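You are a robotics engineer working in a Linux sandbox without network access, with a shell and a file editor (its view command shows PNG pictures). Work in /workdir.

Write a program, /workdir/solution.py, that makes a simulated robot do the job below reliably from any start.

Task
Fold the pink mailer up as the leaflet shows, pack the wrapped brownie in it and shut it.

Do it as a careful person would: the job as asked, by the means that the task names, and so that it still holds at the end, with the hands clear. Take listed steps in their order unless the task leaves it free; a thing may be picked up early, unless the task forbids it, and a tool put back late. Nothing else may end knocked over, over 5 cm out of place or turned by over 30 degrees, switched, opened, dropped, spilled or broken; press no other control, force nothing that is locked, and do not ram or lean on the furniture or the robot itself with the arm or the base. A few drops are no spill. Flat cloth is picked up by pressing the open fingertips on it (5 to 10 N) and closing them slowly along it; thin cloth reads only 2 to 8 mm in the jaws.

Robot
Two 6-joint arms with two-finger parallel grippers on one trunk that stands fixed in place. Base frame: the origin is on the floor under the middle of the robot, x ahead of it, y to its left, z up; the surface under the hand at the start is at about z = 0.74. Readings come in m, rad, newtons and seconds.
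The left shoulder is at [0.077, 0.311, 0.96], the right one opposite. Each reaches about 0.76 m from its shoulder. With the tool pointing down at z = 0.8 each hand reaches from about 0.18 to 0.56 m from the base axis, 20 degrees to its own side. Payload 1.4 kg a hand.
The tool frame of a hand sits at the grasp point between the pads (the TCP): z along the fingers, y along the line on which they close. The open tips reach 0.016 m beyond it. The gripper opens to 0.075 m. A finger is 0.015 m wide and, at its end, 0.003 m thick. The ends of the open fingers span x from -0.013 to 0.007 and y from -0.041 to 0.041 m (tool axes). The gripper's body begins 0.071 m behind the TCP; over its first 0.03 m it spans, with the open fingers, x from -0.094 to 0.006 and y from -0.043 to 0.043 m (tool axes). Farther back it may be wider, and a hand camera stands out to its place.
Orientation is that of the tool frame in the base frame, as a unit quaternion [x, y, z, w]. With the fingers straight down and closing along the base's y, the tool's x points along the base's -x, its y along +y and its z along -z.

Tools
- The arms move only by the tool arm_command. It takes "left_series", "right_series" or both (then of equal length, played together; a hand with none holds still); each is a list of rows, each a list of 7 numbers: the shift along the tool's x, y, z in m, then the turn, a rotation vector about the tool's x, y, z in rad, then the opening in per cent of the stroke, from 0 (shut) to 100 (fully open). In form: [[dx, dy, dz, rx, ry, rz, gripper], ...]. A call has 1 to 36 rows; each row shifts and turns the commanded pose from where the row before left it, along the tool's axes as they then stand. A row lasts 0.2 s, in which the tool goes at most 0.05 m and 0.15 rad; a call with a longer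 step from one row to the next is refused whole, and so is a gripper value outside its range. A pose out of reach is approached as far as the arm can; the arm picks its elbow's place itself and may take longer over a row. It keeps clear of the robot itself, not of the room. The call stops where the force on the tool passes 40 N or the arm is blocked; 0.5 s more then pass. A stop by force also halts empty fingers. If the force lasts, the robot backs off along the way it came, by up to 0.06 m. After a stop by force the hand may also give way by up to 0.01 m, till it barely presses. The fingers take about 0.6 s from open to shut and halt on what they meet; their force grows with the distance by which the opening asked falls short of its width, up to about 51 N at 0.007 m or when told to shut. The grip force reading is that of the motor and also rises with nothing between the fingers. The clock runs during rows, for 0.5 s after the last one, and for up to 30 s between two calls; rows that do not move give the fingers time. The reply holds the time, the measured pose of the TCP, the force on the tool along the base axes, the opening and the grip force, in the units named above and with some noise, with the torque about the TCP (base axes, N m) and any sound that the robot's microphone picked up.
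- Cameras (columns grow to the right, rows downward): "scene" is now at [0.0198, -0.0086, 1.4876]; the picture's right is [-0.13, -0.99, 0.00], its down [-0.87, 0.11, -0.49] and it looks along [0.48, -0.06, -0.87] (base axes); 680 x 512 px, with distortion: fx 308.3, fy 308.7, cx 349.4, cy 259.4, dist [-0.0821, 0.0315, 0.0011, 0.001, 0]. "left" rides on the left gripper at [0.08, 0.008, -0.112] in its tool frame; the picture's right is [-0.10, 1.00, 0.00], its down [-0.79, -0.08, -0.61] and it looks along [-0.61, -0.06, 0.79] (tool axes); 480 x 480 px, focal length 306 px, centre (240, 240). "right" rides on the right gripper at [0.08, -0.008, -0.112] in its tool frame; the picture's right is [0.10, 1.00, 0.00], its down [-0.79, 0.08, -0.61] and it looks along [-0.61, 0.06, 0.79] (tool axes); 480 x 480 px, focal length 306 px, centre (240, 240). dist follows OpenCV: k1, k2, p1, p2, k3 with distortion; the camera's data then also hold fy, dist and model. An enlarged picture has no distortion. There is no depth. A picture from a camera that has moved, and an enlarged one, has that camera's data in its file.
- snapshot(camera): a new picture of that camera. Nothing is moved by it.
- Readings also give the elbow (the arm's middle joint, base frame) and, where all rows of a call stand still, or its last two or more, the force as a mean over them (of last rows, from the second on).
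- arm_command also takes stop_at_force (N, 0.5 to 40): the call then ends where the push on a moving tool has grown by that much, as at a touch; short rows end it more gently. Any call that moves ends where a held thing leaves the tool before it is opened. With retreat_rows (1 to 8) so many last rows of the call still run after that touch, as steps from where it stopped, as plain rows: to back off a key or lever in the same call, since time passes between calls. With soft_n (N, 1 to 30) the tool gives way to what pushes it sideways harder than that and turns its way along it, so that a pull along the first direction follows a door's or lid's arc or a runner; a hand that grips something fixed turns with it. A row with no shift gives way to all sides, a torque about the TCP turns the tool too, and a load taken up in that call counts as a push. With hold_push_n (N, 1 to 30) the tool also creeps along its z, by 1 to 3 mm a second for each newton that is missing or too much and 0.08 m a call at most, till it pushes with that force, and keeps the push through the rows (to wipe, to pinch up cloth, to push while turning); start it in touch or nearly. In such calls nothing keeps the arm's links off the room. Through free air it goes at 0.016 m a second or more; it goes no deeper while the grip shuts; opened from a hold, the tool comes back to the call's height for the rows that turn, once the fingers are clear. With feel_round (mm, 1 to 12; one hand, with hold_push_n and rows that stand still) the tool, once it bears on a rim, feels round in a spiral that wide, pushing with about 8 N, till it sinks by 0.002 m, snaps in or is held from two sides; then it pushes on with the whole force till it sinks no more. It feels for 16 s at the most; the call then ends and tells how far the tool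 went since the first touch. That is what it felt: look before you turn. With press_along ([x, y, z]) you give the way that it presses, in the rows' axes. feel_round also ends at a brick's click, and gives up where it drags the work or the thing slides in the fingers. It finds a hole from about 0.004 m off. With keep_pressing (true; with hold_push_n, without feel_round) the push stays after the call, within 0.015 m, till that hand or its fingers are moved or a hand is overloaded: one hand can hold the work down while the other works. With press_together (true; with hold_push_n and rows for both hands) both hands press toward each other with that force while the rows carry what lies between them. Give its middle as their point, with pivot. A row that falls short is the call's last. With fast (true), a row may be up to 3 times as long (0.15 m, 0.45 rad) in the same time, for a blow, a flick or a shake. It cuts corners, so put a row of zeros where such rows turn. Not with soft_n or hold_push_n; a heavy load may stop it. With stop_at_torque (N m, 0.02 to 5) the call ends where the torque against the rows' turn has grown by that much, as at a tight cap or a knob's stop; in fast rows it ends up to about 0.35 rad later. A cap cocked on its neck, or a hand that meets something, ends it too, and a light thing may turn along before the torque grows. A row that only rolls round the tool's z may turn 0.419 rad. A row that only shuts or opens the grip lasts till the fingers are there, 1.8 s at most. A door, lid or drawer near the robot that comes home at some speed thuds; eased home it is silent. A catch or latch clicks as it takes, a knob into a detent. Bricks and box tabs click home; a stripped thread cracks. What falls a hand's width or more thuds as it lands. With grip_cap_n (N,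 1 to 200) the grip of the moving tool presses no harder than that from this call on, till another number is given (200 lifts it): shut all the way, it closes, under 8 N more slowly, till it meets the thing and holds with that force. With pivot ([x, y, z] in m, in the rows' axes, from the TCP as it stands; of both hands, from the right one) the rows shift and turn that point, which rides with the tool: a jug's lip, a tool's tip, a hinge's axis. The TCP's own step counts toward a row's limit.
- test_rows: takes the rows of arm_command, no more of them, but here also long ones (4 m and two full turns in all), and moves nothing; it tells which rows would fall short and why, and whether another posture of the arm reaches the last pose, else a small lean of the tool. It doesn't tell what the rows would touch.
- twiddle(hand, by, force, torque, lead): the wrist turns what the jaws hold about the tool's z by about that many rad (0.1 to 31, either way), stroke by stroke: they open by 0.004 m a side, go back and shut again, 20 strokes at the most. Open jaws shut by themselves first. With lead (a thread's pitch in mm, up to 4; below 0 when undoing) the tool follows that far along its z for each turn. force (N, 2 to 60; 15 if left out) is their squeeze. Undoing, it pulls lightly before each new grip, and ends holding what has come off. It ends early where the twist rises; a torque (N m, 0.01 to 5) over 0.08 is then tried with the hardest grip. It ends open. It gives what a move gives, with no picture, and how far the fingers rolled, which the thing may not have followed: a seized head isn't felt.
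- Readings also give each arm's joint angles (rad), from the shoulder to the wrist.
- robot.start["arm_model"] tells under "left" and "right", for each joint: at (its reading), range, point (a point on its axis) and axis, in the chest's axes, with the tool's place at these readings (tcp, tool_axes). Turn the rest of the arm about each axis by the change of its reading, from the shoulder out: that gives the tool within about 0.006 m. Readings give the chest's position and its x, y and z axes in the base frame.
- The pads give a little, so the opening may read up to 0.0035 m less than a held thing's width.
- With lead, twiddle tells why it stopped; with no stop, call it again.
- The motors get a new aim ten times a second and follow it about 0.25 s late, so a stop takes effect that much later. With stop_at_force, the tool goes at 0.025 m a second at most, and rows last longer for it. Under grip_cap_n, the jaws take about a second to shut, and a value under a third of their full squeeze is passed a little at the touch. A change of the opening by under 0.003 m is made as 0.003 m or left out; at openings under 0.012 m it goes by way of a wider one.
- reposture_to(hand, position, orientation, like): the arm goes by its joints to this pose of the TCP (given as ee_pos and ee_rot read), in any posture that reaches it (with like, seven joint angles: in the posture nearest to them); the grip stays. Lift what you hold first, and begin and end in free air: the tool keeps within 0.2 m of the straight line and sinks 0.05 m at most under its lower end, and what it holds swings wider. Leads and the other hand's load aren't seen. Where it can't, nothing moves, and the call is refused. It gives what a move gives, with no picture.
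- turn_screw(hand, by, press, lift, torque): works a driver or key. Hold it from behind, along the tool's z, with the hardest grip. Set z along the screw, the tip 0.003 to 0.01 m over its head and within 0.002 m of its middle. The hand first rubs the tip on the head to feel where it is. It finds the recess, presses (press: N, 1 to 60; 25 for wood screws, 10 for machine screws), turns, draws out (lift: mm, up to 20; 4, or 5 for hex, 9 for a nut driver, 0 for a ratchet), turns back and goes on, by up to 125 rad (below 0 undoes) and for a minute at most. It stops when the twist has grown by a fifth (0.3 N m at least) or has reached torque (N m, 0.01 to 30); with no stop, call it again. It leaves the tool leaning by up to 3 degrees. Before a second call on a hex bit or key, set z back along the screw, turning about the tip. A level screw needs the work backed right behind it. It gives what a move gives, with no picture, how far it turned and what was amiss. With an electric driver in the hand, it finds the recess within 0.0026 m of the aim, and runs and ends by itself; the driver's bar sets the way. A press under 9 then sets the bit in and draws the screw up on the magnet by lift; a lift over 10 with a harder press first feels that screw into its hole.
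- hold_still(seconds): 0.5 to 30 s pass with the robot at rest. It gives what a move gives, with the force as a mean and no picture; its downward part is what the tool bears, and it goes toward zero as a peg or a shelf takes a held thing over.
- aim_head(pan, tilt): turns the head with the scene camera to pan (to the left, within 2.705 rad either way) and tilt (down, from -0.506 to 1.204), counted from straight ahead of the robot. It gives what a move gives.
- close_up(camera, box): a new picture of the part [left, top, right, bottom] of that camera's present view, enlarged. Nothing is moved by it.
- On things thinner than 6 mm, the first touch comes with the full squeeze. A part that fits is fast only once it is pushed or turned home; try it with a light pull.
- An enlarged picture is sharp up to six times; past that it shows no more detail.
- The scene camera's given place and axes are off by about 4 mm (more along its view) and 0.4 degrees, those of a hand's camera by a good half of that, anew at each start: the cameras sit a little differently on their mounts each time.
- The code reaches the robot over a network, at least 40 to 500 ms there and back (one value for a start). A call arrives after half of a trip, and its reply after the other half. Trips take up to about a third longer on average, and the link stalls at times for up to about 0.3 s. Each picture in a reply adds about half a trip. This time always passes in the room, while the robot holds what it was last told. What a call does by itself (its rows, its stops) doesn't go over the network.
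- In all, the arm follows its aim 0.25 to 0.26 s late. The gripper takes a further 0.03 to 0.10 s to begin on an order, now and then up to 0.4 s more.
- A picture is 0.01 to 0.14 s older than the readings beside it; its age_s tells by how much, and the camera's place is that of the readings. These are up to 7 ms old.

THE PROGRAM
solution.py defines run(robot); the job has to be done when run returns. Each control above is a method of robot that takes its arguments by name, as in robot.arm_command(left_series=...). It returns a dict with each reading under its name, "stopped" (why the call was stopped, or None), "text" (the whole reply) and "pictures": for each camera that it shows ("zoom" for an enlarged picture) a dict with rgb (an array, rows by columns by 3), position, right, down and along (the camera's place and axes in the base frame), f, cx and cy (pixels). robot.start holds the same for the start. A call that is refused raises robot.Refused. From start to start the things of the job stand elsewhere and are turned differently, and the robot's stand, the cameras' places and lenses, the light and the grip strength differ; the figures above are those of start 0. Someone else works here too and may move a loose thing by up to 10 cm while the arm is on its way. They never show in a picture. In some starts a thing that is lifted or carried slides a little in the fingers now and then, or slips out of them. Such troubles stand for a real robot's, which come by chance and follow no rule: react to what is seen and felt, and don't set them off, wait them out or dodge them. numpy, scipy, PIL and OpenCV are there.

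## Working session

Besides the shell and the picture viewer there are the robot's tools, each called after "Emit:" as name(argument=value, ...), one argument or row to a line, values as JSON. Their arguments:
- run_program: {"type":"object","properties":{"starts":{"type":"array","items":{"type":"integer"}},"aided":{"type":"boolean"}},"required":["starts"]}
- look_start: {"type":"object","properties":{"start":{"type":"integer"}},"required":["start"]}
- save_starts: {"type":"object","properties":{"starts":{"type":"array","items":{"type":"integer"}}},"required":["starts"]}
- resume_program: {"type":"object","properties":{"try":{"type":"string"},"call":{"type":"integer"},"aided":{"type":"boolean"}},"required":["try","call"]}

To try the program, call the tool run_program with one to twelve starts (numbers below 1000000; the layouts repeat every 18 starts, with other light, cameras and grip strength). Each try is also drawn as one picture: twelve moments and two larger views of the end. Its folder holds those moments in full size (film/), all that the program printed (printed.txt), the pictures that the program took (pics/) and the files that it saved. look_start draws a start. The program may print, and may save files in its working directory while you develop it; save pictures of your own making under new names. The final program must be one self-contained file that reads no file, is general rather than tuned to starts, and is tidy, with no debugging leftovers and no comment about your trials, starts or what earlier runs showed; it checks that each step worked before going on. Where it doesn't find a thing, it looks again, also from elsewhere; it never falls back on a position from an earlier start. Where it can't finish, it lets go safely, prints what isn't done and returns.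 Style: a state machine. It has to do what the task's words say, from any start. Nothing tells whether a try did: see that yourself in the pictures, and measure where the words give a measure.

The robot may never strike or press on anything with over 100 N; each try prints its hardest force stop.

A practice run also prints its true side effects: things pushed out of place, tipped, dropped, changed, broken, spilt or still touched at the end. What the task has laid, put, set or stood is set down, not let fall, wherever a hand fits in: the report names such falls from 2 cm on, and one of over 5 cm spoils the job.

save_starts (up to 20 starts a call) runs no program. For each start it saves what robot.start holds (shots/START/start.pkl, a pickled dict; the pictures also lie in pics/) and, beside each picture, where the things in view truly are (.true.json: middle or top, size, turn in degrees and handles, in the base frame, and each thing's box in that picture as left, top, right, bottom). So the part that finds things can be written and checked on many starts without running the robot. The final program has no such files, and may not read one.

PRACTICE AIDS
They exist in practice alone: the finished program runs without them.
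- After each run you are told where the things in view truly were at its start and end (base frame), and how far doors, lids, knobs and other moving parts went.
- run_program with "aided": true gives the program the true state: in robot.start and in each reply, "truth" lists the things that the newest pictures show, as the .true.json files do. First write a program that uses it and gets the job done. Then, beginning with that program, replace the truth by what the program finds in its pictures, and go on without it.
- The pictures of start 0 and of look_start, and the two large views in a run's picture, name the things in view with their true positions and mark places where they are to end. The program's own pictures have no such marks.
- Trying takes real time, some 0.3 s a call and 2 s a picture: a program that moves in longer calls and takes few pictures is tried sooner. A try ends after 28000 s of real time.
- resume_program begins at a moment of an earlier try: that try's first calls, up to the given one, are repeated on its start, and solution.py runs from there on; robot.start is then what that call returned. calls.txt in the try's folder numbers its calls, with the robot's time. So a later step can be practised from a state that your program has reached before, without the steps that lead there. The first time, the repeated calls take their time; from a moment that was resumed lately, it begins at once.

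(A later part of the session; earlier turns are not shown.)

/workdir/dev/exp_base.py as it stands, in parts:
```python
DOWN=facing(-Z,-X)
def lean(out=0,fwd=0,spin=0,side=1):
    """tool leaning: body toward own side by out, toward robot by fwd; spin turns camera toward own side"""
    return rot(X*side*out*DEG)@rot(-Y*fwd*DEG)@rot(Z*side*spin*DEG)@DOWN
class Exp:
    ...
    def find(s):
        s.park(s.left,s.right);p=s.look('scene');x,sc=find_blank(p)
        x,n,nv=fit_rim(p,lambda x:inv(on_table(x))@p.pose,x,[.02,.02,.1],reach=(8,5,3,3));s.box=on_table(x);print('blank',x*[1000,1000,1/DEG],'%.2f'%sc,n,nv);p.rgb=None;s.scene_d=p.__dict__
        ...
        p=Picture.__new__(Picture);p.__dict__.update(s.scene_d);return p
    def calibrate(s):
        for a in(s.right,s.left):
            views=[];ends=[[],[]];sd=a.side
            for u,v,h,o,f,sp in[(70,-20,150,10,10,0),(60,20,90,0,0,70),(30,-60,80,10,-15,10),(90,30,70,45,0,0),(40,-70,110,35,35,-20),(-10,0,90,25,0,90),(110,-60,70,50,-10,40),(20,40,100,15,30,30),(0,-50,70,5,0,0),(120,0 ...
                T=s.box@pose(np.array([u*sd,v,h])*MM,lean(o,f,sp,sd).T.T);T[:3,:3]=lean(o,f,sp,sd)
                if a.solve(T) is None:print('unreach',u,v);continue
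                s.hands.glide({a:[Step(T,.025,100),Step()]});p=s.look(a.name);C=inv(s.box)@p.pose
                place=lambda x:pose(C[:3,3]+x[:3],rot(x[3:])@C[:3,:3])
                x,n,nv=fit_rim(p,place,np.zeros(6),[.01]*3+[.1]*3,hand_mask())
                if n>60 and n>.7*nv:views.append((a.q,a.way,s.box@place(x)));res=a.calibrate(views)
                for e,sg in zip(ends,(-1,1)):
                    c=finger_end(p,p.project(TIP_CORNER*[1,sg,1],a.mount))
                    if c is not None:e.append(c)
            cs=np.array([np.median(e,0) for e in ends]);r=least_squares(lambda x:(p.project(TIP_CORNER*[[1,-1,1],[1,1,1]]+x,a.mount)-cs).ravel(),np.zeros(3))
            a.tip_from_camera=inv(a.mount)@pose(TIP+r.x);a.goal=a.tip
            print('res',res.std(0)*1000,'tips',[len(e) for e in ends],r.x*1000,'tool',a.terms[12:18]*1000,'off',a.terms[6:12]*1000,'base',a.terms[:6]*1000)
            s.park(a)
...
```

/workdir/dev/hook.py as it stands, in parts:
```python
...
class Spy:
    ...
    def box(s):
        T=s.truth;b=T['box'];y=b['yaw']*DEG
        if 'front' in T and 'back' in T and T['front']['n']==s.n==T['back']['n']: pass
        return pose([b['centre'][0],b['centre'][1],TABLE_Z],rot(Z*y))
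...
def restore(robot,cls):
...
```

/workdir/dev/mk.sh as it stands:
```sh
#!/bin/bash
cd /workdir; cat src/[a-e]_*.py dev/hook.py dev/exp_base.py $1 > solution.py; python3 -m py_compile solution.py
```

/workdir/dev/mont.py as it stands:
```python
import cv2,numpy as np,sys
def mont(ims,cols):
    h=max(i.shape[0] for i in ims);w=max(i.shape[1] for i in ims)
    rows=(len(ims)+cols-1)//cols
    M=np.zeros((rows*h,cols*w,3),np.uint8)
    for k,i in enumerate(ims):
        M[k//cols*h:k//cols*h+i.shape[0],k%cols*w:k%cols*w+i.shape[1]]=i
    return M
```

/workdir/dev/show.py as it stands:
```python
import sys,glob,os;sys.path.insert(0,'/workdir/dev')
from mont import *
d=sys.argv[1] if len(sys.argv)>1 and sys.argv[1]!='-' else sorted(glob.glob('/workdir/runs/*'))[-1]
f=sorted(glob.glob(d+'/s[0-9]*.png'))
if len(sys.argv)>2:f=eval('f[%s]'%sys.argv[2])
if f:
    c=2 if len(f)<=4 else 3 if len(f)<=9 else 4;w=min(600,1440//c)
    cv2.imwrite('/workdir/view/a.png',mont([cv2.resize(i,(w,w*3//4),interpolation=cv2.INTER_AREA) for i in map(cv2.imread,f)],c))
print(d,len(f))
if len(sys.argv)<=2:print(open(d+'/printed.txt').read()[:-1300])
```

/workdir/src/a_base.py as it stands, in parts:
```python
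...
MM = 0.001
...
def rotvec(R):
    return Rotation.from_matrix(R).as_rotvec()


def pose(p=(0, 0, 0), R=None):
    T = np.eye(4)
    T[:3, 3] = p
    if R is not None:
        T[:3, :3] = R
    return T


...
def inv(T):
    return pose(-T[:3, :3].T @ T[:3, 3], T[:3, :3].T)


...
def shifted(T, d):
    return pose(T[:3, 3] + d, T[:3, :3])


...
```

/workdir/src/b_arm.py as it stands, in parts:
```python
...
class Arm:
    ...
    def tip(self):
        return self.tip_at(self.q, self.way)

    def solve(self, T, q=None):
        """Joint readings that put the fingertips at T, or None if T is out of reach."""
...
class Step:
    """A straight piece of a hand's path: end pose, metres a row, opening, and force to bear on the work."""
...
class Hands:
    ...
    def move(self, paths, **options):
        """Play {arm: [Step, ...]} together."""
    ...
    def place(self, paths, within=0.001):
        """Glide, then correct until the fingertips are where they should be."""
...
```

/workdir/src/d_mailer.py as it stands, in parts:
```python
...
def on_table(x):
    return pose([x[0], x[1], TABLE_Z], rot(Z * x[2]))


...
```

Emit:
run_program(
  starts=[5],
  aided=true,
)

```text
start 5: the program ran to its end; ended at 180 s after 74 calls; force stops 0; side effects: mailer is still touched; picture: runs/007_start5/film.png
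truly, at the start (base frame, m): pink mailer middle [0.341, 0.004, 0.741], turned -85.0 degrees; wrapped brownie middle [0.446, -0.252, 0.754], turned -179.0 degrees; pink mailer inside top [0.345, 0.005, 0.743], turned -85.0 degrees; pink mailer left outer wall middle [0.33, 0.121, 0.741], turned to -0.0 degrees (shut 90.0, open 0.0); pink mailer left wall top middle [0.327, 0.153, 0.741], turned to 0.0 degrees (shut 90.0, open 0.0); pink mailer left front ear middle [0.247, 0.106, 0.741], turned to -0.0 degrees (shut 90.0, open 0.0); pink mailer left inner wall middle [0.324, 0.185, 0.741], turned to 0.0 degrees (shut 90.0, open 0.0); pink mailer left back ear middle [0.415, 0.121, 0.741], turned to 0.0 degrees (shut 90.0, open 0.0); pink mailer front wall middle [0.256, -0.003, 0.741], turned to 0.0 degrees (shut 90.0, open 0.0); pink mailer back wall middle [0.426, 0.012, 0.741], turned to -0.0 degrees (shut 90.0, open 0.0); pink mailer left lid wing middle [0.501, 0.117, 0.741], turned to 0.0 degrees (shut 90.0, open 0.0); pink mailer lid middle [0.509, 0.02, 0.741], turned to -0.0 degrees (shut 90.0, open 0.0); pink mailer right outer wall middle [0.351, -0.113, 0.741], turned to -0.0 degrees (shut 90.0, open 0.0); pink mailer right front ear middle [0.267, -0.113, 0.741], turned to -0.0 degrees (shut 90.0, open 0.0); pink mailer right back ear middle [0.434, -0.098, 0.741], turned to 0.0 degrees (shut 90.0, open 0.0); pink mailer right wall top middle [0.354, -0.145, 0.741], turned to 0.0 degrees (shut 90.0, open 0.0)
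truly, at the end (base frame, m): pink mailer middle [0.341, 0.004, 0.741], turned -85.0 degrees; wrapped brownie middle [0.447, -0.248, 0.754], turned 178.0 degrees; pink mailer inside top [0.345, 0.004, 0.743], turned -85.0 degrees; pink mailer front wall middle [0.256, -0.004, 0.741], turned to 0.0 degrees (shut 90.0, open 0.0); pink mailer back wall middle [0.426, 0.012, 0.741], turned to 0.0 degrees (shut 90.0, open 0.0); pink mailer left outer wall middle [0.33, 0.121, 0.741], turned to 0.0 degrees (shut 90.0, open 0.0); pink mailer left front ear middle [0.247, 0.106, 0.742], turned to 0.0 degrees (shut 90.0, open 0.0); pink mailer left back ear middle [0.415, 0.121, 0.741], turned to 0.0 degrees (shut 90.0, open 0.0); pink mailer left wall top middle [0.327, 0.153, 0.742], turned to -0.0 degrees (shut 90.0, open 0.0); pink mailer right outer wall middle [0.351, -0.113, 0.742], turned to 0.0 degrees (shut 90.0, open 0.0); pink mailer right inner wall middle [0.357, -0.177, 0.742], turned to -0.0 degrees (shut 90.0, open 0.0); pink mailer right wall top middle [0.354, -0.145, 0.742], turned to -0.0 degrees (shut 90.0, open 0.0); pink mailer right front ear middle [0.267, -0.113, 0.742], turned to 0.0 degrees (shut 90.0, open 0.0); pink mailer right back ear middle [0.434, -0.098, 0.742], turned to 0.0 degrees (shut 90.0, open 0.0); pink mailer left inner wall middle [0.324, 0.185, 0.742], turned to -0.0 degrees (shut 90.0, open 0.0); pink mailer lid middle [0.509, 0.019, 0.742], turned to -0.0 degrees (shut 90.0, open 0.0)
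truly, parts that move: pink mailer left outer wall turns from 90 (shut) to 0 (open) degrees: -0 at the start, -0 to -0 on the way, 0 at the end; pink mailer left wall top turns from 90 (shut) to 0 (open) degrees: 0 at the start, 0 to 0 on the way, -0 at the end; pink mailer left front ear turns from 90 (shut) to 0 (open) degrees: -0 at the start, -0 to -0 on the way, 0 at the end; pink mailer left inner wall turns from 90 (shut) to 0 (open) degrees: 0 at the start, 0 to 0 on the way, -0 at the end; pink mailer left back ear turns from 90 (shut) to 0 (open) degrees: 0 at the start, 0 to 0 on the way, 0 at the end; pink mailer front wall turns from 90 (shut) to 0 (open) degrees: 0 at the start, 0 to 0 on the way, 0 at the end; pink mailer back wall turns from 90 (shut) to 0 (open) degrees: -0 at the start, -0 to -0 on the way, 0 at the end; pink mailer left lid wing turns from 90 (shut) to 0 (open) degrees: 0 at the start, 0 to 0 on the way, 0 at the end
blank [343.1   2.  -85.1] 0.94 517 552
res [0.5 0.4 0.3 1.6 1.9 1. ] tips [5, 7] [ 2.1 -1.2 -0.6] tool [-1.6  1.7  1.1  1.8  3.9  0.9] off [ 0.8  9.3  8.5 -8.1 16.7 55.5] base [  1.9  -3.2  -0.4  -0.5 -15.4   0.1]
res [0.2 0.3 0.2 1.4 1.2 1.1] tips [5, 6] [ 1.  -0.3 -4.5] tool [-0.4  0.2  4.4  3.2  1.2 -0.8] off [ -1.5   2.5  -6.6 -56.4 -14.7  27.5] base [-10.6  -0.1  -0.5   5.6  -6.    0.2]
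== ckpt cal call 44 t 129.5
hold 50 l [-11.2  -2.2   1.8] miss [-1.2 -2.2 -0.2] F [-2.5  2.2 14.9] g0.0 box [0.341, 0.004, 0.741] -85.0 0 | 
== ckpt held call 50 t 141.7
down 56 r [184.4  -1.7  22.6] miss [-0.1 -1.7  3.8] F [-3.6 -0.5  9.7] g74.8  
in 212 1 57 r [180.1  -0.8  23. ] miss [ 0.6 -0.8  3.2] F [ 5.  -2.3 -1.4] g75.0 box [0.341, 0.004, 0.741] -85.0 0 | 
in 208 1 58 r [176.7   0.2  22.3] miss [1.2 0.2 2.6] F [ 0.4 -3.6  6.9] g74.8 box [0.341, 0.004, 0.741] -85.0 0 | 
in 205 1 59 r [174.1   0.3  22. ] miss [1.6 0.3 2.2] F [ 1.5 -3.   6.1] g75.0 box [0.341, 0.004, 0.741] -85.0 0 | 
in 203 4 60 r [170.9  -1.9  22.6] miss [ 0.4 -1.9 -0.2] F [ 4.7 -0.6 -4.2] g75.0 box [0.341, 0.004, 0.741] -85.0 0 | 
in 202 8 62 r [169.6  -0.5  25. ] miss [ 0.1 -0.5 -1.8] F [-1.  -0.5 -5.8] g75.0 box [0.341, 0.004, 0.741] -85.0 0 | 
in 200 14 63 r [168.1   2.4  31.2] miss [ 0.6  2.4 -1.6] F [ 2.2 -1.7 -6. ] g75.0 box [0.341, 0.004, 0.741] -85.0 0 | 
in 196 22 64 r [164.3   0.7  39.2] miss [ 0.8  0.7 -1.5] F [ 1.5 -1.8 -6.3] g75.0 box [0.341, 0.004, 0.741] -85.0 0 | 
arc 20 66 r [149.   -0.1  51.5] miss [-0.5 -0.1 -1.4] F [ 0.1 -1.3 -6. ] g75.0 box [0.341, 0.004, 0.741] -85.0 0 | 
arc 40 68 r [132.7  -0.1  81. ] miss [ 0.6 -0.1 -2. ] F [ 0.3 -1.7 -5.7] g75.0 box [0.341, 0.004, 0.741] -85.0 0 | 
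arc 60 70 r [105.5  -0.5 103. ] miss [-0.1 -0.5 -2.4] F [ 0.2 -1.4 -5.3] g75.0 box [0.341, 0.004, 0.741] -85.0 0 | 
rel 72 r [205.3   1.  118.7] miss [-2.2  1.  -0. ] F [-10.    2.1  -0.2] g75.0 box [0.341, 0.004, 0.741] -85.0 0 | 
rel 73 r [205.6   0.8 118.8] miss [-2.   0.8  0. ] F [-8.7  1.4 -0.8] g75.0 box [0.341, 0.004, 0.741] -85.0 0 |
```

```bash
cd /workdir; python3 dev/show.py
```

```text
/workdir/runs/007_start5 6
blank [343.1   2.  -85.1] 0.94 517 552
res [0.5 0.4 0.3 1.6 1.9 1. ] tips [5, 7] [ 2.1 -1.2 -0.6] tool [-1.6  1.7  1.1  1.8  3.9  0.9] off [ 0.8  9.3  8.5 -8.1 16.7 55.5] base [  1.9  -3.2  -0.4  -0.5 -15.4   0.1]
res [0.2 0.3 0.2 1.4 1.2 1.1] tips [5, 6] [ 1.  -0.3 -4.5] tool [-0.4  0.2  4.4  3.2  1.2 -0.8] off [ -1.5   2.5  -6.6 -56.4 -14.7  27.5] base [-10.6  -0.1  -0.5   5.6  -6.    0.2]
== ckpt cal call 44 t 129.5
hold 50 l [-11.2  -2.2   1.8] miss [-1.2 -2.2 -0.2] F [-2.5  2.2 14.9] g0.0 box [0.341, 0.004, 0.741] -85.0 0 | 
== ckpt held call 50 t 141.7
down 56 r [184.4  -1.7  22.6] miss [-0.1 -1.7  3.8] F [-3.6 -0.5  9.7] g74.8  
in 212 1 57 r [180.1  -0.8  23. ] miss [ 0.6 -0.8  3.2] F [ 5.  -2.3 -1.4] g75.0 box [0.341, 0.004,
```

View /workdir/view/a.png

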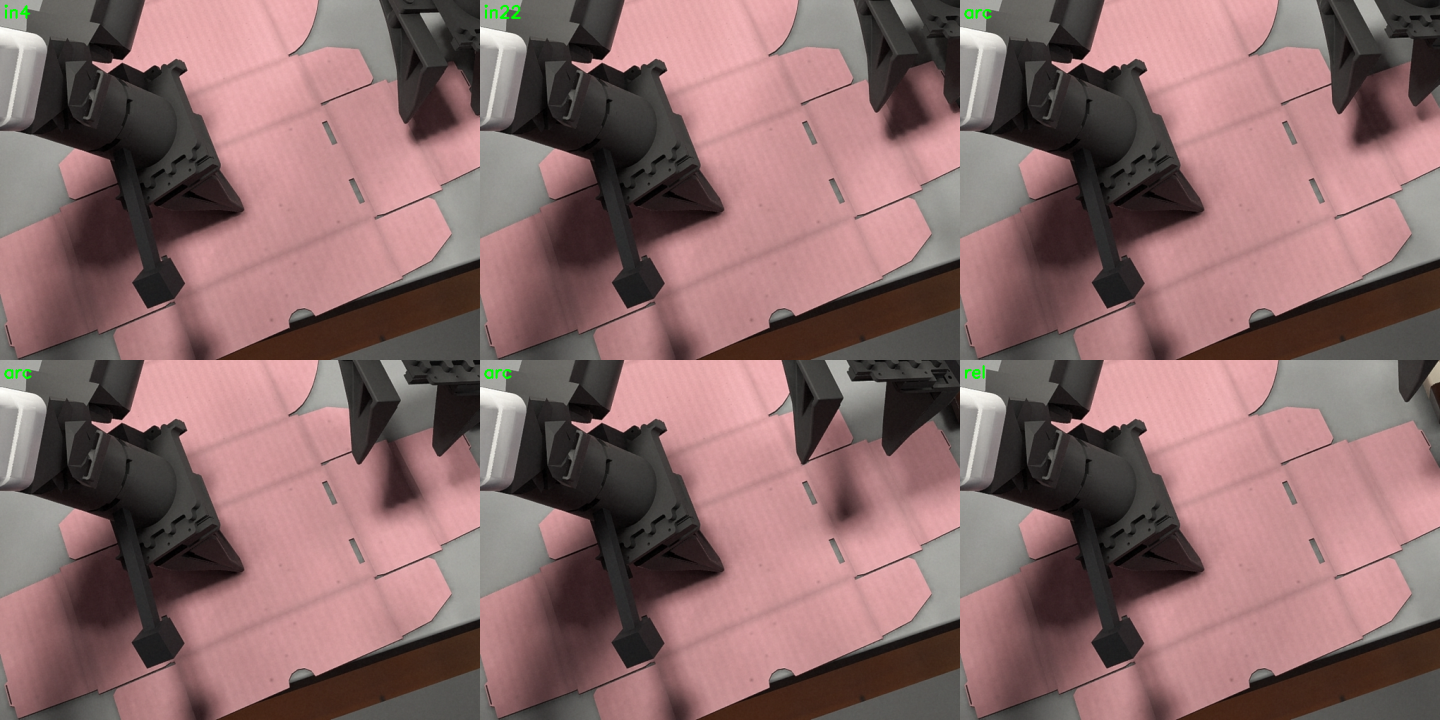

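```bash
cd /workdir; cat > dev/e.py <<'E'
def run(robot):
    s,tag=restore(robot,Exp)
    L,R=s.left,s.right;H=s.hands
    def touch(a,T,d,far):
        H.place({a:[Step(T,.015)]},.002);out=[]
        for k in range(1,far//6+1):
            H.move({a:[Step(shifted(T,d*k*.006),.003)]});m=(a.goal[:3,3]-a.tip[:3,3])@d
            if m>.005:break
        p=a.tip[:3,3].copy();H.move({a:[Step(T,.015)]});return p*1000
    for nm,sp,g in(('-x',0,0),('y',90,0),('yopen',90,100)):
        O=lean(0,0,sp);H.move({R:[Step(pose([.19,-.21,.8],O),.03,g)]});o=[]
        for dep in(3,8,15,25,35,50,62):
            x0=.222-g*.0004-dep*(.001 if sp==0 else .0004)
            H.move({R:[Step(pose([x0,-.21,R.goal[2,3]],O))]})
            p=touch(R,pose([x0,-.21,.74-dep*MM],O),X,66);o.append((740-p[2],p[0]))
        print(nm,np.array(o).T);H.move({R:[Step(pose([x0,-.21,.8],O))]})
    for o,f,sp,g in[(0,0,0,100),(15,0,0,100),(30,0,0,100),(45,0,0,100),(60,0,0,100),(30,0,-90,0),(45,0,-90,0)]:
        O=lean(o,f,sp);off=pose([0,g*.000375,0]);T=pose([.3,-.25,.755],O)@off
        if R.solve(T) is None:continue
        H.move({R:[Step(shifted(T,Z*.04),.03,g)]});touch(R,T,-Z,30)
        H.move({R:[Step(shifted(T,-Z*.018),.003)]});print(o,f,sp,g,(R.tip@inv(off))[:3,3]*1000);H.move({R:[Step(shifted(T,Z*.04))]})
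E
dev/mk.sh dev/e.py; sed -i "s/read()\[:-1300\]/read()[:-1900]/" dev/show.py
```

```text
(no output)
```

Emit:
resume_program(
  try="007_start5",
  call=44,
  aided=true,
)

```text
start 5: the program crashed; ended at 132 s after 1 calls; force stops 0; side effects: none; picture: runs/008_start5/film.png
truly, at the start (base frame, m): pink mailer middle [0.341, 0.004, 0.741], turned -85.0 degrees; wrapped brownie middle [0.446, -0.252, 0.754], turned -179.0 degrees; pink mailer inside top [0.345, 0.005, 0.743], turned -85.0 degrees; pink mailer left outer wall middle [0.33, 0.121, 0.741], turned to -0.0 degrees (shut 90.0, open 0.0); pink mailer left wall top middle [0.327, 0.153, 0.741], turned to 0.0 degrees (shut 90.0, open 0.0); pink mailer left front ear middle [0.247, 0.106, 0.741], turned to -0.0 degrees (shut 90.0, open 0.0); pink mailer left inner wall middle [0.324, 0.185, 0.741], turned to 0.0 degrees (shut 90.0, open 0.0); pink mailer left back ear middle [0.415, 0.121, 0.741], turned to 0.0 degrees (shut 90.0, open 0.0); pink mailer front wall middle [0.256, -0.003, 0.741], turned to 0.0 degrees (shut 90.0, open 0.0); pink mailer back wall middle [0.426, 0.012, 0.741], turned to -0.0 degrees (shut 90.0, open 0.0); pink mailer left lid wing middle [0.501, 0.117, 0.741], turned to 0.0 degrees (shut 90.0, open 0.0); pink mailer lid middle [0.509, 0.02, 0.741], turned to -0.0 degrees (shut 90.0, open 0.0); pink mailer right outer wall middle [0.351, -0.113, 0.741], turned to -0.0 degrees (shut 90.0, open 0.0); pink mailer right front ear middle [0.267, -0.113, 0.741], turned to -0.0 degrees (shut 90.0, open 0.0); pink mailer right back ear middle [0.434, -0.098, 0.741], turned to 0.0 degrees (shut 90.0, open 0.0); pink mailer right wall top middle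 [0.354, -0.145, 0.741], turned to 0.0 degrees (shut 90.0, open 0.0)
truly, at the end (base frame, m): pink mailer middle [0.341, 0.004, 0.741], turned -85.0 degrees; wrapped brownie middle [0.446, -0.252, 0.754], turned -179.0 degrees; pink mailer inside top [0.345, 0.005, 0.743], turned -85.0 degrees; pink mailer right front ear middle [0.267, -0.113, 0.741], turned to -0.0 degrees (shut 90.0, open 0.0); pink mailer right inner wall middle [0.357, -0.177, 0.741], turned to 0.0 degrees (shut 90.0, open 0.0); pink mailer right wall top middle [0.354, -0.145, 0.741], turned to 0.0 degrees (shut 90.0, open 0.0); pink mailer right outer wall middle [0.351, -0.113, 0.741], turned to -0.0 degrees (shut 90.0, open 0.0); pink mailer left inner wall middle [0.324, 0.185, 0.741], turned to 0.0 degrees (shut 90.0, open 0.0); pink mailer front wall middle [0.256, -0.003, 0.741], turned to 0.0 degrees (shut 90.0, open 0.0); pink mailer left wall top middle [0.327, 0.153, 0.741], turned to 0.0 degrees (shut 90.0, open 0.0); pink mailer right back ear middle [0.434, -0.098, 0.741], turned to 0.0 degrees (shut 90.0, open 0.0); pink mailer left outer wall middle [0.33, 0.121, 0.741], turned to -0.0 degrees (shut 90.0, open 0.0); pink mailer left front ear middle [0.247, 0.106, 0.741], turned to -0.0 degrees (shut 90.0, open 0.0); pink mailer left back ear middle [0.415, 0.121, 0.741], turned to 0.0 degrees (shut 90.0, open 0.0); pink mailer back wall middle [0.426, 0.012, 0.741], turned to -0.0 degrees (shut 90.0, open 0.0); pink mailer right lid wing middle [0.519, -0.078, 0.741], turned to 0.0 degrees (shut 90.0, open 0.0)
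truly, parts that move: pink mailer left outer wall turns from 90 (shut) to 0 (open) degrees: -0 at the start, -0 to -0 on the way, -0 at the end; pink mailer left wall top turns from 90 (shut) to 0 (open) degrees: 0 at the start, 0 to 0 on the way, 0 at the end; pink mailer left front ear turns from 90 (shut) to 0 (open) degrees: -0 at the start, -0 to -0 on the way, -0 at the end; pink mailer left inner wall turns from 90 (shut) to 0 (open) degrees: 0 at the start, 0 to 0 on the way, 0 at the end; pink mailer left back ear turns from 90 (shut) to 0 (open) degrees: 0 at the start, 0 to 0 on the way, 0 at the end; pink mailer front wall turns from 90 (shut) to 0 (open) degrees: 0 at the start, 0 to 0 on the way, 0 at the end; pink mailer back wall turns from 90 (shut) to 0 (open) degrees: -0 at the start, -0 to -0 on the way, -0 at the end; pink mailer left lid wing turns from 90 (shut) to 0 (open) degrees: 0 at the start, 0 to 0 on the way, 0 at the end
restored /workdir/state/cal_44_129.5_234929139.pkl 0.0000
   >> 45 ["right hand out of reach, approached as far as the arm can: row 6 (row 6: the arm would meet the robot's body; short by 0.015 m and 0.017 rad)"]
Traceback (most recent call last):
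  File "solution.py", line 614, in run
    O=lean(0,0,sp);H.move({R:[Step(pose([.19,-.21,.8],O),.03,g)]});o=[]
                   ~~~~~~^^^^^^^^^^^^^^^^^^^^^^^^^^^^^^^^^^^^^^^^^
  File "solution.py", line 283, in move
    raise Trouble("the arms were stopped: " + str(self.reply["stopped"]))
<run_path>.Trouble: the arms were stopped: None
```

```bash
cd /workdir; python3 - <<'E'
s=open('dev/exp_base.py').read()
s=s.replace("def calibrate(s):\n        for a in(s.right,s.left):","def calibrate(s,at=None,arms=None):\n        for a in arms or (s.right,s.left):").replace("T=s.box@pose(np.array([u*sd,v,h])","T=(s.box if at is None else at)@pose(np.array([u*sd,v,h])")
open('dev/exp_base.py','w').write(s)
s=open('dev/e.py').read()
s=s.replace("s,tag=restore(robot,Exp)","s=Exp(robot);s.find();s.calibrate(on_table([.38,.03,-np.pi/2]),[s.right])").replace("[.19,-.21,.8]","[.27,-.21,.8]").replace("x0=.222-","x0=.272-").replace("(.001 if sp==0 else .0004)","(.0008 if sp==0 else .0004)")
s=s.replace("H.move({R:[Step(pose([x0,-.21,R.goal[2,3]],O))]})\n","H.move({R:[Step(pose([x0,-.21,.74-dep*.0007],O))]})\n").replace("H.move({R:[Step(pose([x0,-.21,.8],O))]})","H.move({R:[Step(pose([.27,-.21,.745],O)),Step(pose([.27,-.21,.8],O))]}) if g==0 else H.move({R:[Step(pose([.235,-.21,.745],O)),Step(pose([.235,-.21,.8],O))]})").replace("[.3,-.25,.755]","[.32,-.16,.755]")
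s=s.replace("H.move({R:[Step(pose([.27,-.21,.8],O),.03,g)]})","H.move({R:[Step(pose([.28,-.21,.8],O),.03,g),Step(pose([.272-g*.0004,-.21,.76],O))]})")
open('dev/e.py','w').write(s)
E
dev/mk.sh dev/e.py
```

```text
(no output)
```

Emit:
run_program(
  starts=[0],
  aided=true,
)

```text
start 0: the program crashed; ended at 94 s after 34 calls; force stops 0; side effects: none; picture: runs/009_start0/film.png
truly, at the start (base frame, m): pink mailer middle [0.442, 0.072, 0.741], turned -61.0 degrees; wrapped brownie middle [0.462, -0.224, 0.754], turned -48.0 degrees; pink mailer inside top [0.445, 0.074, 0.743], turned -61.0 degrees; pink mailer right front ear middle [0.421, -0.065, 0.741], turned to -0.0 degrees (shut 90.0, open 0.0); pink mailer front wall middle [0.367, 0.031, 0.741], turned to 0.0 degrees (shut 90.0, open 0.0); pink mailer left inner wall middle [0.354, 0.231, 0.741], turned to 0.0 degrees (shut 90.0, open 0.0); pink mailer right outer wall middle [0.498, -0.031, 0.741], turned to -0.0 degrees (shut 90.0, open 0.0); pink mailer right wall top middle [0.514, -0.059, 0.741], turned to 0.0 degrees (shut 90.0, open 0.0); pink mailer right inner wall middle [0.529, -0.087, 0.741], turned to 0.0 degrees (shut 90.0, open 0.0); pink mailer left wall top middle [0.37, 0.203, 0.741], turned to 0.0 degrees (shut 90.0, open 0.0); pink mailer left front ear middle [0.315, 0.128, 0.741], turned to -0.0 degrees (shut 90.0, open 0.0); pink mailer left outer wall middle [0.385, 0.175, 0.741], turned to -0.0 degrees (shut 90.0, open 0.0); pink mailer left back ear middle [0.463, 0.209, 0.741], turned to 0.0 degrees (shut 90.0, open 0.0); pink mailer right back ear middle [0.568, 0.016, 0.741], turned to 0.0 degrees (shut 90.0, open 0.0); pink mailer left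 lid wing middle [0.544, 0.24, 0.741], turned to 0.0 degrees (shut 90.0, open 0.0); pink mailer back wall middle [0.517, 0.113, 0.741], turned to -0.0 degrees (shut 90.0, open 0.0)
truly, at the end (base frame, m): pink mailer middle [0.442, 0.072, 0.741], turned -61.0 degrees; wrapped brownie middle [0.462, -0.224, 0.754], turned -48.0 degrees; pink mailer inside top [0.445, 0.074, 0.743], turned -61.0 degrees; pink mailer right front ear middle [0.421, -0.065, 0.741], turned to -0.0 degrees (shut 90.0, open 0.0); pink mailer left inner wall middle [0.354, 0.231, 0.741], turned to 0.0 degrees (shut 90.0, open 0.0); pink mailer left wall top middle [0.37, 0.203, 0.741], turned to 0.0 degrees (shut 90.0, open 0.0); pink mailer front wall middle [0.367, 0.031, 0.741], turned to 0.0 degrees (shut 90.0, open 0.0); pink mailer left outer wall middle [0.385, 0.175, 0.741], turned to -0.0 degrees (shut 90.0, open 0.0); pink mailer left front ear middle [0.315, 0.128, 0.741], turned to -0.0 degrees (shut 90.0, open 0.0); pink mailer right wall top middle [0.514, -0.059, 0.741], turned to 0.0 degrees (shut 90.0, open 0.0); pink mailer right inner wall middle [0.529, -0.087, 0.741], turned to 0.0 degrees (shut 90.0, open 0.0); pink mailer right outer wall middle [0.498, -0.031, 0.741], turned to -0.0 degrees (shut 90.0, open 0.0); pink mailer left back ear middle [0.463, 0.209, 0.741], turned to 0.0 degrees (shut 90.0, open 0.0); pink mailer left lid wing middle [0.544, 0.24, 0.741], turned to 0.0 degrees (shut 90.0, open 0.0); pink mailer right back ear middle [0.568, 0.016, 0.741], turned to 0.0 degrees (shut 90.0, open 0.0); pink mailer back wall middle [0.517, 0.113, 0.741], turned to -0.0 degrees (shut 90.0, open 0.0)
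truly, parts that move: pink mailer right front ear turns from 90 (shut) to 0 (open) degrees: -0 at the start, -0 to -0 on the way, -0 at the end; pink mailer front wall turns from 90 (shut) to 0 (open) degrees: 0 at the start, 0 to 0 on the way, 0 at the end; pink mailer left inner wall turns from 90 (shut) to 0 (open) degrees: 0 at the start, 0 to 0 on the way, 0 at the end; pink mailer right outer wall turns from 90 (shut) to 0 (open) degrees: -0 at the start, -0 to -0 on the way, -0 at the end; pink mailer right wall top turns from 90 (shut) to 0 (open) degrees: 0 at the start, 0 to 0 on the way, 0 at the end; pink mailer right inner wall turns from 90 (shut) to 0 (open) degrees: 0 at the start, 0 to 0 on the way, 0 at the end; pink mailer left wall top turns from 90 (shut) to 0 (open) degrees: 0 at the start, 0 to 0 on the way, 0 at the end; pink mailer left front ear turns from 90 (shut) to 0 (open) degrees: -0 at the start, -0 to -0 on the way, -0 at the end
blank [439.6  76.  -61.1] 0.94 528 552
res [1.  0.5 0.5 1.3 4.5 1.9] tips [4, 6] [ 1.7 -1.8 -1. ] tool [-1.5  1.9  1.3 -4.3  5.  -1. ] off [ -3.4   5.    9.1  -3.3 -16.  -17.5] base [ -0.1   3.2  -0.1  -4.5 -11.2  -0.4]
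   >> 34 ["right hand out of reach, approached as far as the arm can: row 1 (row 1: the arm would meet the robot's body; short by 0.01 m and 0.035 rad)"]
Traceback (most recent call last):
  File "solution.py", line 618, in run
    p=touch(R,pose([x0,-.21,.74-dep*MM],O),X,66);o.append((740-p[2],p[0]))
  File "solution.py", line 608, in touch
    H.place({a:[Step(T,.015)]},.002);out=[]
    ~~~~~~~^^^^^^^^^^^^^^^^^^^^^^^^^
  File "solution.py", line 293, in place
    self.glide(paths)
    ~~~~~~~~~~^^^^^^^
  File "solution.py", line 287, in glide
    self.move({arm: steps + [Step(push=steps[-1].push, rows=2)] for arm, steps in paths.items()})
    ~~~~~~~~~^^^^^^^^^^^^^^^^^^^^^^^^^^^^^^^^^^^^^^^^^^^^^^^^^^^^^^^^^^^^^^^^^^^^^^^^^^^^^^^^^^^^
  File "solution.py", line 283, in move
    raise Trouble("the arms were stopped: " + str(self.reply["stopped"]))
<run_path>.Trouble: the arms were stopped: None
```

```bash
cd /workdir; cat > dev/e.py <<'E'
import re
def run(robot):
    s,tag=restore(robot,Exp)
    L,R=s.left,s.right;H=s.hands
    def test(paths):
        ser={}
        for a,Ts in paths.items():
            T0=a.aim;ser[a.name+'_series']=[]
            for T in Ts:
                d=inv(T0)@T;ser[a.name+'_series'].append([*map(float,d[:3,3]),*map(float,rotvec(d[:3,:3])),0.]);T0=T
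        t=s.robot.test_rows(**ser)['text'];m=re.findall(r'row (\d+): ([^;]*); short by ([\d.]+) m',t)
        return m
    for o,f,sp in[(0,0,0),(30,0,0),(0,0,45),(0,0,90),(30,0,90),(30,15,90),(30,30,90),(50,0,90),(50,30,90)]:
        out=[]
        for z in(.757,.8,.86):
            O=lean(o,f,sp);m=test({R:[pose([.42,-.15,.9],O),pose([.42,-.05,z],O),pose([.15,-.05,z],O)]})
            out.append([(r,w[-4:],round(.15+float(d),3)) for r,w,d in m[:1]])
        print('body',o,f,sp,out)
    for (o,sp),(o2,sp2) in[((0,0),(0,0)),((15,0),(15,0)),((30,0),(30,0)),((30,0),(0,0)),((45,0),(0,0)),((0,90),(0,90)),((30,90),(30,90)),((30,0),(30,90))]:
        A,B=lean(o,0,sp,-1),lean(o2,0,sp2)
        m=test({L:[pose([.36,.2,.8],A),pose([.36,.03,.8],A),pose([.36,.03,.8],A)],R:[pose([.36,-.2,.8],B),pose([.36,-.2,.8],B),pose([.36,.06,.8],B)]})
        print('arms',o,sp,o2,sp2,[(r,w[-4:],round(float(d)-.03,3)) for r,w,d in m])
    def touch(a,T,d,far):
        H.place({a:[Step(T,.015)]},.002);out=[]
        for k in range(1,far//6+1):
            H.move({a:[Step(shifted(T,d*k*.006),.003)]});m=(a.goal[:3,3]-a.tip[:3,3])@d
            if m>.005:break
        p=a.tip[:3,3].copy();H.move({a:[Step(T,.015)]});return p*1000
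    for o,f,sp,g in[(0,0,0,100),(15,0,0,100),(30,0,0,100),(45,0,0,100),(60,0,0,100),(0,-20,0,0)]:
        O=lean(o,f,sp);off=pose([0,g*.000375,0]);T=pose([.3,-.25,.755],O)@off
        if R.solve(T) is None:continue
        H.move({R:[Step(shifted(T,Z*.04),.03,g)]});touch(R,T,-Z,30)
        H.move({R:[Step(shifted(T,-Z*.018),.003)]});print(o,f,sp,g,(R.tip@inv(off))[:3,3]*1000);H.move({R:[Step(shifted(T,Z*.04))]})
    H.move({R:[Step(pose([.33,-.25,.79],DOWN),.03,0)]});x=.385
    for dep in(3,8,15,25):
        H.place({R:[Step(pose([.35,-.25,.768-dep*MM],DOWN),.01)]});H.move({R:[Step(pose([.398,-.25,.768-dep*MM],DOWN),.003)]});b=s.robot.truth['brownie']
        print('-x',768-R.tip[2,3]*1000,(b['centre'][0]-.0525-R.tip[0,3])*1000,b['yaw'],b['n']==s.robot.n)
    H.move({R:[Step(pose([.33,-.25,.8],DOWN),.03,0)]})
    for nm,sp,g in(('y',90,0),):
        O=lean(0,-8,sp);H.move({R:[Step(pose([.33,-.25,.8],O),.03,g),Step(pose([.225,-.25,.76],O),.03,g)]});o=[]
        for dep in(3,8,15,25,35,50):
            x0=.228-dep*.0003
            H.move({R:[Step(pose([x0,-.25,.74-dep*.0007],O))]})
            p=touch(R,pose([x0,-.25,.74-dep*MM],O),X,66);print(740-p[2],p[0])
E
dev/mk.sh dev/e.py
```

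```text
(no output)
```

Emit:
resume_program(
  try="007_start5",
  call=44,
  aided=true,
)

```text
start 5: the program crashed; ended at 319 s after 141 calls; force stops 1, the hardest at 57 N; side effects: none; picture: runs/010_start5/film.png
truly, at the start (base frame, m): pink mailer middle [0.341, 0.004, 0.741], turned -85.0 degrees; wrapped brownie middle [0.446, -0.252, 0.754], turned -179.0 degrees; pink mailer inside top [0.345, 0.005, 0.743], turned -85.0 degrees; pink mailer left outer wall middle [0.33, 0.121, 0.741], turned to -0.0 degrees (shut 90.0, open 0.0); pink mailer left wall top middle [0.327, 0.153, 0.741], turned to 0.0 degrees (shut 90.0, open 0.0); pink mailer left front ear middle [0.247, 0.106, 0.741], turned to -0.0 degrees (shut 90.0, open 0.0); pink mailer left inner wall middle [0.324, 0.185, 0.741], turned to 0.0 degrees (shut 90.0, open 0.0); pink mailer left back ear middle [0.415, 0.121, 0.741], turned to 0.0 degrees (shut 90.0, open 0.0); pink mailer front wall middle [0.256, -0.003, 0.741], turned to 0.0 degrees (shut 90.0, open 0.0); pink mailer back wall middle [0.426, 0.012, 0.741], turned to -0.0 degrees (shut 90.0, open 0.0); pink mailer left lid wing middle [0.501, 0.117, 0.741], turned to 0.0 degrees (shut 90.0, open 0.0); pink mailer lid middle [0.509, 0.02, 0.741], turned to -0.0 degrees (shut 90.0, open 0.0); pink mailer right outer wall middle [0.351, -0.113, 0.741], turned to -0.0 degrees (shut 90.0, open 0.0); pink mailer right front ear middle [0.267, -0.113, 0.741], turned to -0.0 degrees (shut 90.0, open 0.0); pink mailer right back ear middle [0.434, -0.098, 0.741], turned to 0.0 degrees (shut 90.0, open 0.0); pink mailer right wall top middle [0.354, -0.145, 0.741], turned to 0.0 degrees (shut 90.0, open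 0.0)
truly, at the end (base frame, m): pink mailer middle [0.341, 0.004, 0.742], turned -85.0 degrees; wrapped brownie middle [0.468, -0.252, 0.754], turned 180.0 degrees; pink mailer inside top [0.345, 0.005, 0.743], turned -85.0 degrees; pink mailer right front ear middle [0.267, -0.113, 0.742], turned to 0.0 degrees (shut 90.0, open 0.0); pink mailer right inner wall middle [0.357, -0.177, 0.742], turned to 0.1 degrees (shut 90.0, open 0.0); pink mailer right wall top middle [0.354, -0.145, 0.742], turned to -0.1 degrees (shut 90.0, open 0.0); pink mailer right outer wall middle [0.351, -0.113, 0.742], turned to -0.0 degrees (shut 90.0, open 0.0); pink mailer front wall middle [0.256, -0.003, 0.742], turned to 0.0 degrees (shut 90.0, open 0.0); pink mailer right back ear middle [0.434, -0.098, 0.742], turned to -0.0 degrees (shut 90.0, open 0.0); pink mailer left inner wall middle [0.324, 0.185, 0.742], turned to -0.0 degrees (shut 90.0, open 0.0); pink mailer left wall top middle [0.327, 0.154, 0.742], turned to -0.0 degrees (shut 90.0, open 0.0); pink mailer left outer wall middle [0.33, 0.121, 0.742], turned to 0.0 degrees (shut 90.0, open 0.0); pink mailer left front ear middle [0.247, 0.106, 0.742], turned to 0.0 degrees (shut 90.0, open 0.0); pink mailer back wall middle [0.426, 0.012, 0.742], turned to -0.0 degrees (shut 90.0, open 0.0); pink mailer right lid wing middle [0.519, -0.078, 0.742], turned to -0.0 degrees (shut 90.0, open 0.0); pink mailer left back ear middle [0.415, 0.121, 0.742], turned to -0.0 degrees (shut 90.0, open 0.0)
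truly, parts that move: pink mailer left outer wall turns from 90 (shut) to 0 (open) degrees: -0 at the start, -0 to -0 on the way, 0 at the end; pink mailer left wall top turns from 90 (shut) to 0 (open) degrees: 0 at the start, 0 to 0 on the way, -0 at the end; pink mailer left front ear turns from 90 (shut) to 0 (open) degrees: -0 at the start, -0 to -0 on the way, 0 at the end; pink mailer left inner wall turns from 90 (shut) to 0 (open) degrees: 0 at the start, 0 to 0 on the way, -0 at the end; pink mailer left back ear turns from 90 (shut) to 0 (open) degrees: 0 at the start, 0 to 0 on the way, -0 at the end; pink mailer front wall turns from 90 (shut) to 0 (open) degrees: 0 at the start, 0 to 0 on the way, 0 at the end; pink mailer back wall turns from 90 (shut) to 0 (open) degrees: -0 at the start, -0 to -0 on the way, -0 at the end; pink mailer left lid wing turns from 90 (shut) to 0 (open) degrees: 0 at the start, 0 to 0 on the way, 0 at the end
 'body', 0.242)], [('3', 'body', 0.212)]]
body 30 30 90 [[('3', 'body', 0.253)], [('3', 'body', 0.254)], [('3', 'body', 0.226)]]
body 50 0 90 [[('3', 'body', 0.227)], [('3', 'body', 0.228)], [('3', 'body', 0.208)]]
body 50 30 90 [[('3', 'body', 0.262)], [('3', 'body', 0.254)], [('3', 'body', 0.23)]]
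arms 0 0 0 0 [('3', ' arm', 0.143)]
arms 15 0 15 0 [('3', ' arm', 0.063)]
arms 30 0 30 0 [('3', ' arm', -0.023)]
arms 30 0 0 0 [('3', ' arm', 0.063)]
arms 45 0 0 0 [('3', ' arm', 0.02)]
arms 0 90 0 90 [('3', ' arm', 0.228)]
arms 30 90 30 90 [('3', ' arm', 0.062)]
arms 30 0 30 90 [('3', ' arm', -0.008)]
0 0 0 100 [ 300.8 -249.7  741. ]
15 0 0 100 [ 300.3 -249.6  739.4]
30 0 0 100 [ 300.1 -250.7  740.4]
45 0 0 100 [ 300.1 -249.2  741. ]
60 0 0 100 [ 300.7 -250.7  742.3]
0 -20 0 0 [ 298.3 -249.8  741.5]
-x 1.8746371852524817 6.899446563211342 -180.0 True
-x 6.088896722433105 8.459064069487765 -180.0 True
-x 11.322052165677292 13.806524322330205 180.0 True
-x 20.63202972769261 21.55453932921536 180.0 True
1.1082931033996601 227.84865213063608
1.5653855743289569 230.65531504870003
2.118950418901136 231.12309308804475
3.3057413989304223 230.2661637770976
   >> 185 ['stops so far: 1, the hardest at 57 N', 'stopped in row 4 (right hand): the force on the tool passed its limit at 57 N (the readings are from after the stop); the commanded pose is now the measured one']
Traceback (most recent call last):
  File "solution.py", line 647, in run
    p=touch(R,pose([x0,-.25,.74-dep*MM],O),X,66);print(740-p[2],p[0])
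  File "solution.py", line 627, in touch
    H.place({a:[Step(T,.015)]},.002);out=[]
    ~~~~~~~^^^^^^^^^^^^^^^^^^^^^^^^^
  File "solution.py", line 293, in place
    self.glide(paths)
    ~~~~~~~~~~^^^^^^^
  File "solution.py", line 287, in glide
    self.move({arm: steps + [Step(push=steps[-1].push, rows=2)] for arm, steps in paths.items()})
    ~~~~~~~~~^^^^^^^^^^^^^^^^^^^^^^^^^^^^^^^^^^^^^^^^^^^^^^^^^^^^^^^^^^^^^^^^^^^^^^^^^^^^^^^^^^^^
  File "solution.py", line 283, in move
    raise Trouble("the arms were stopped: " + str(self.reply["stopped"]))
<run_path>.Trouble: the arms were stopped: stopped in row 4 (right hand): the force on the tool passed its limit at 57 N (the readings are from after the stop); the commanded pose is now the measured one
```

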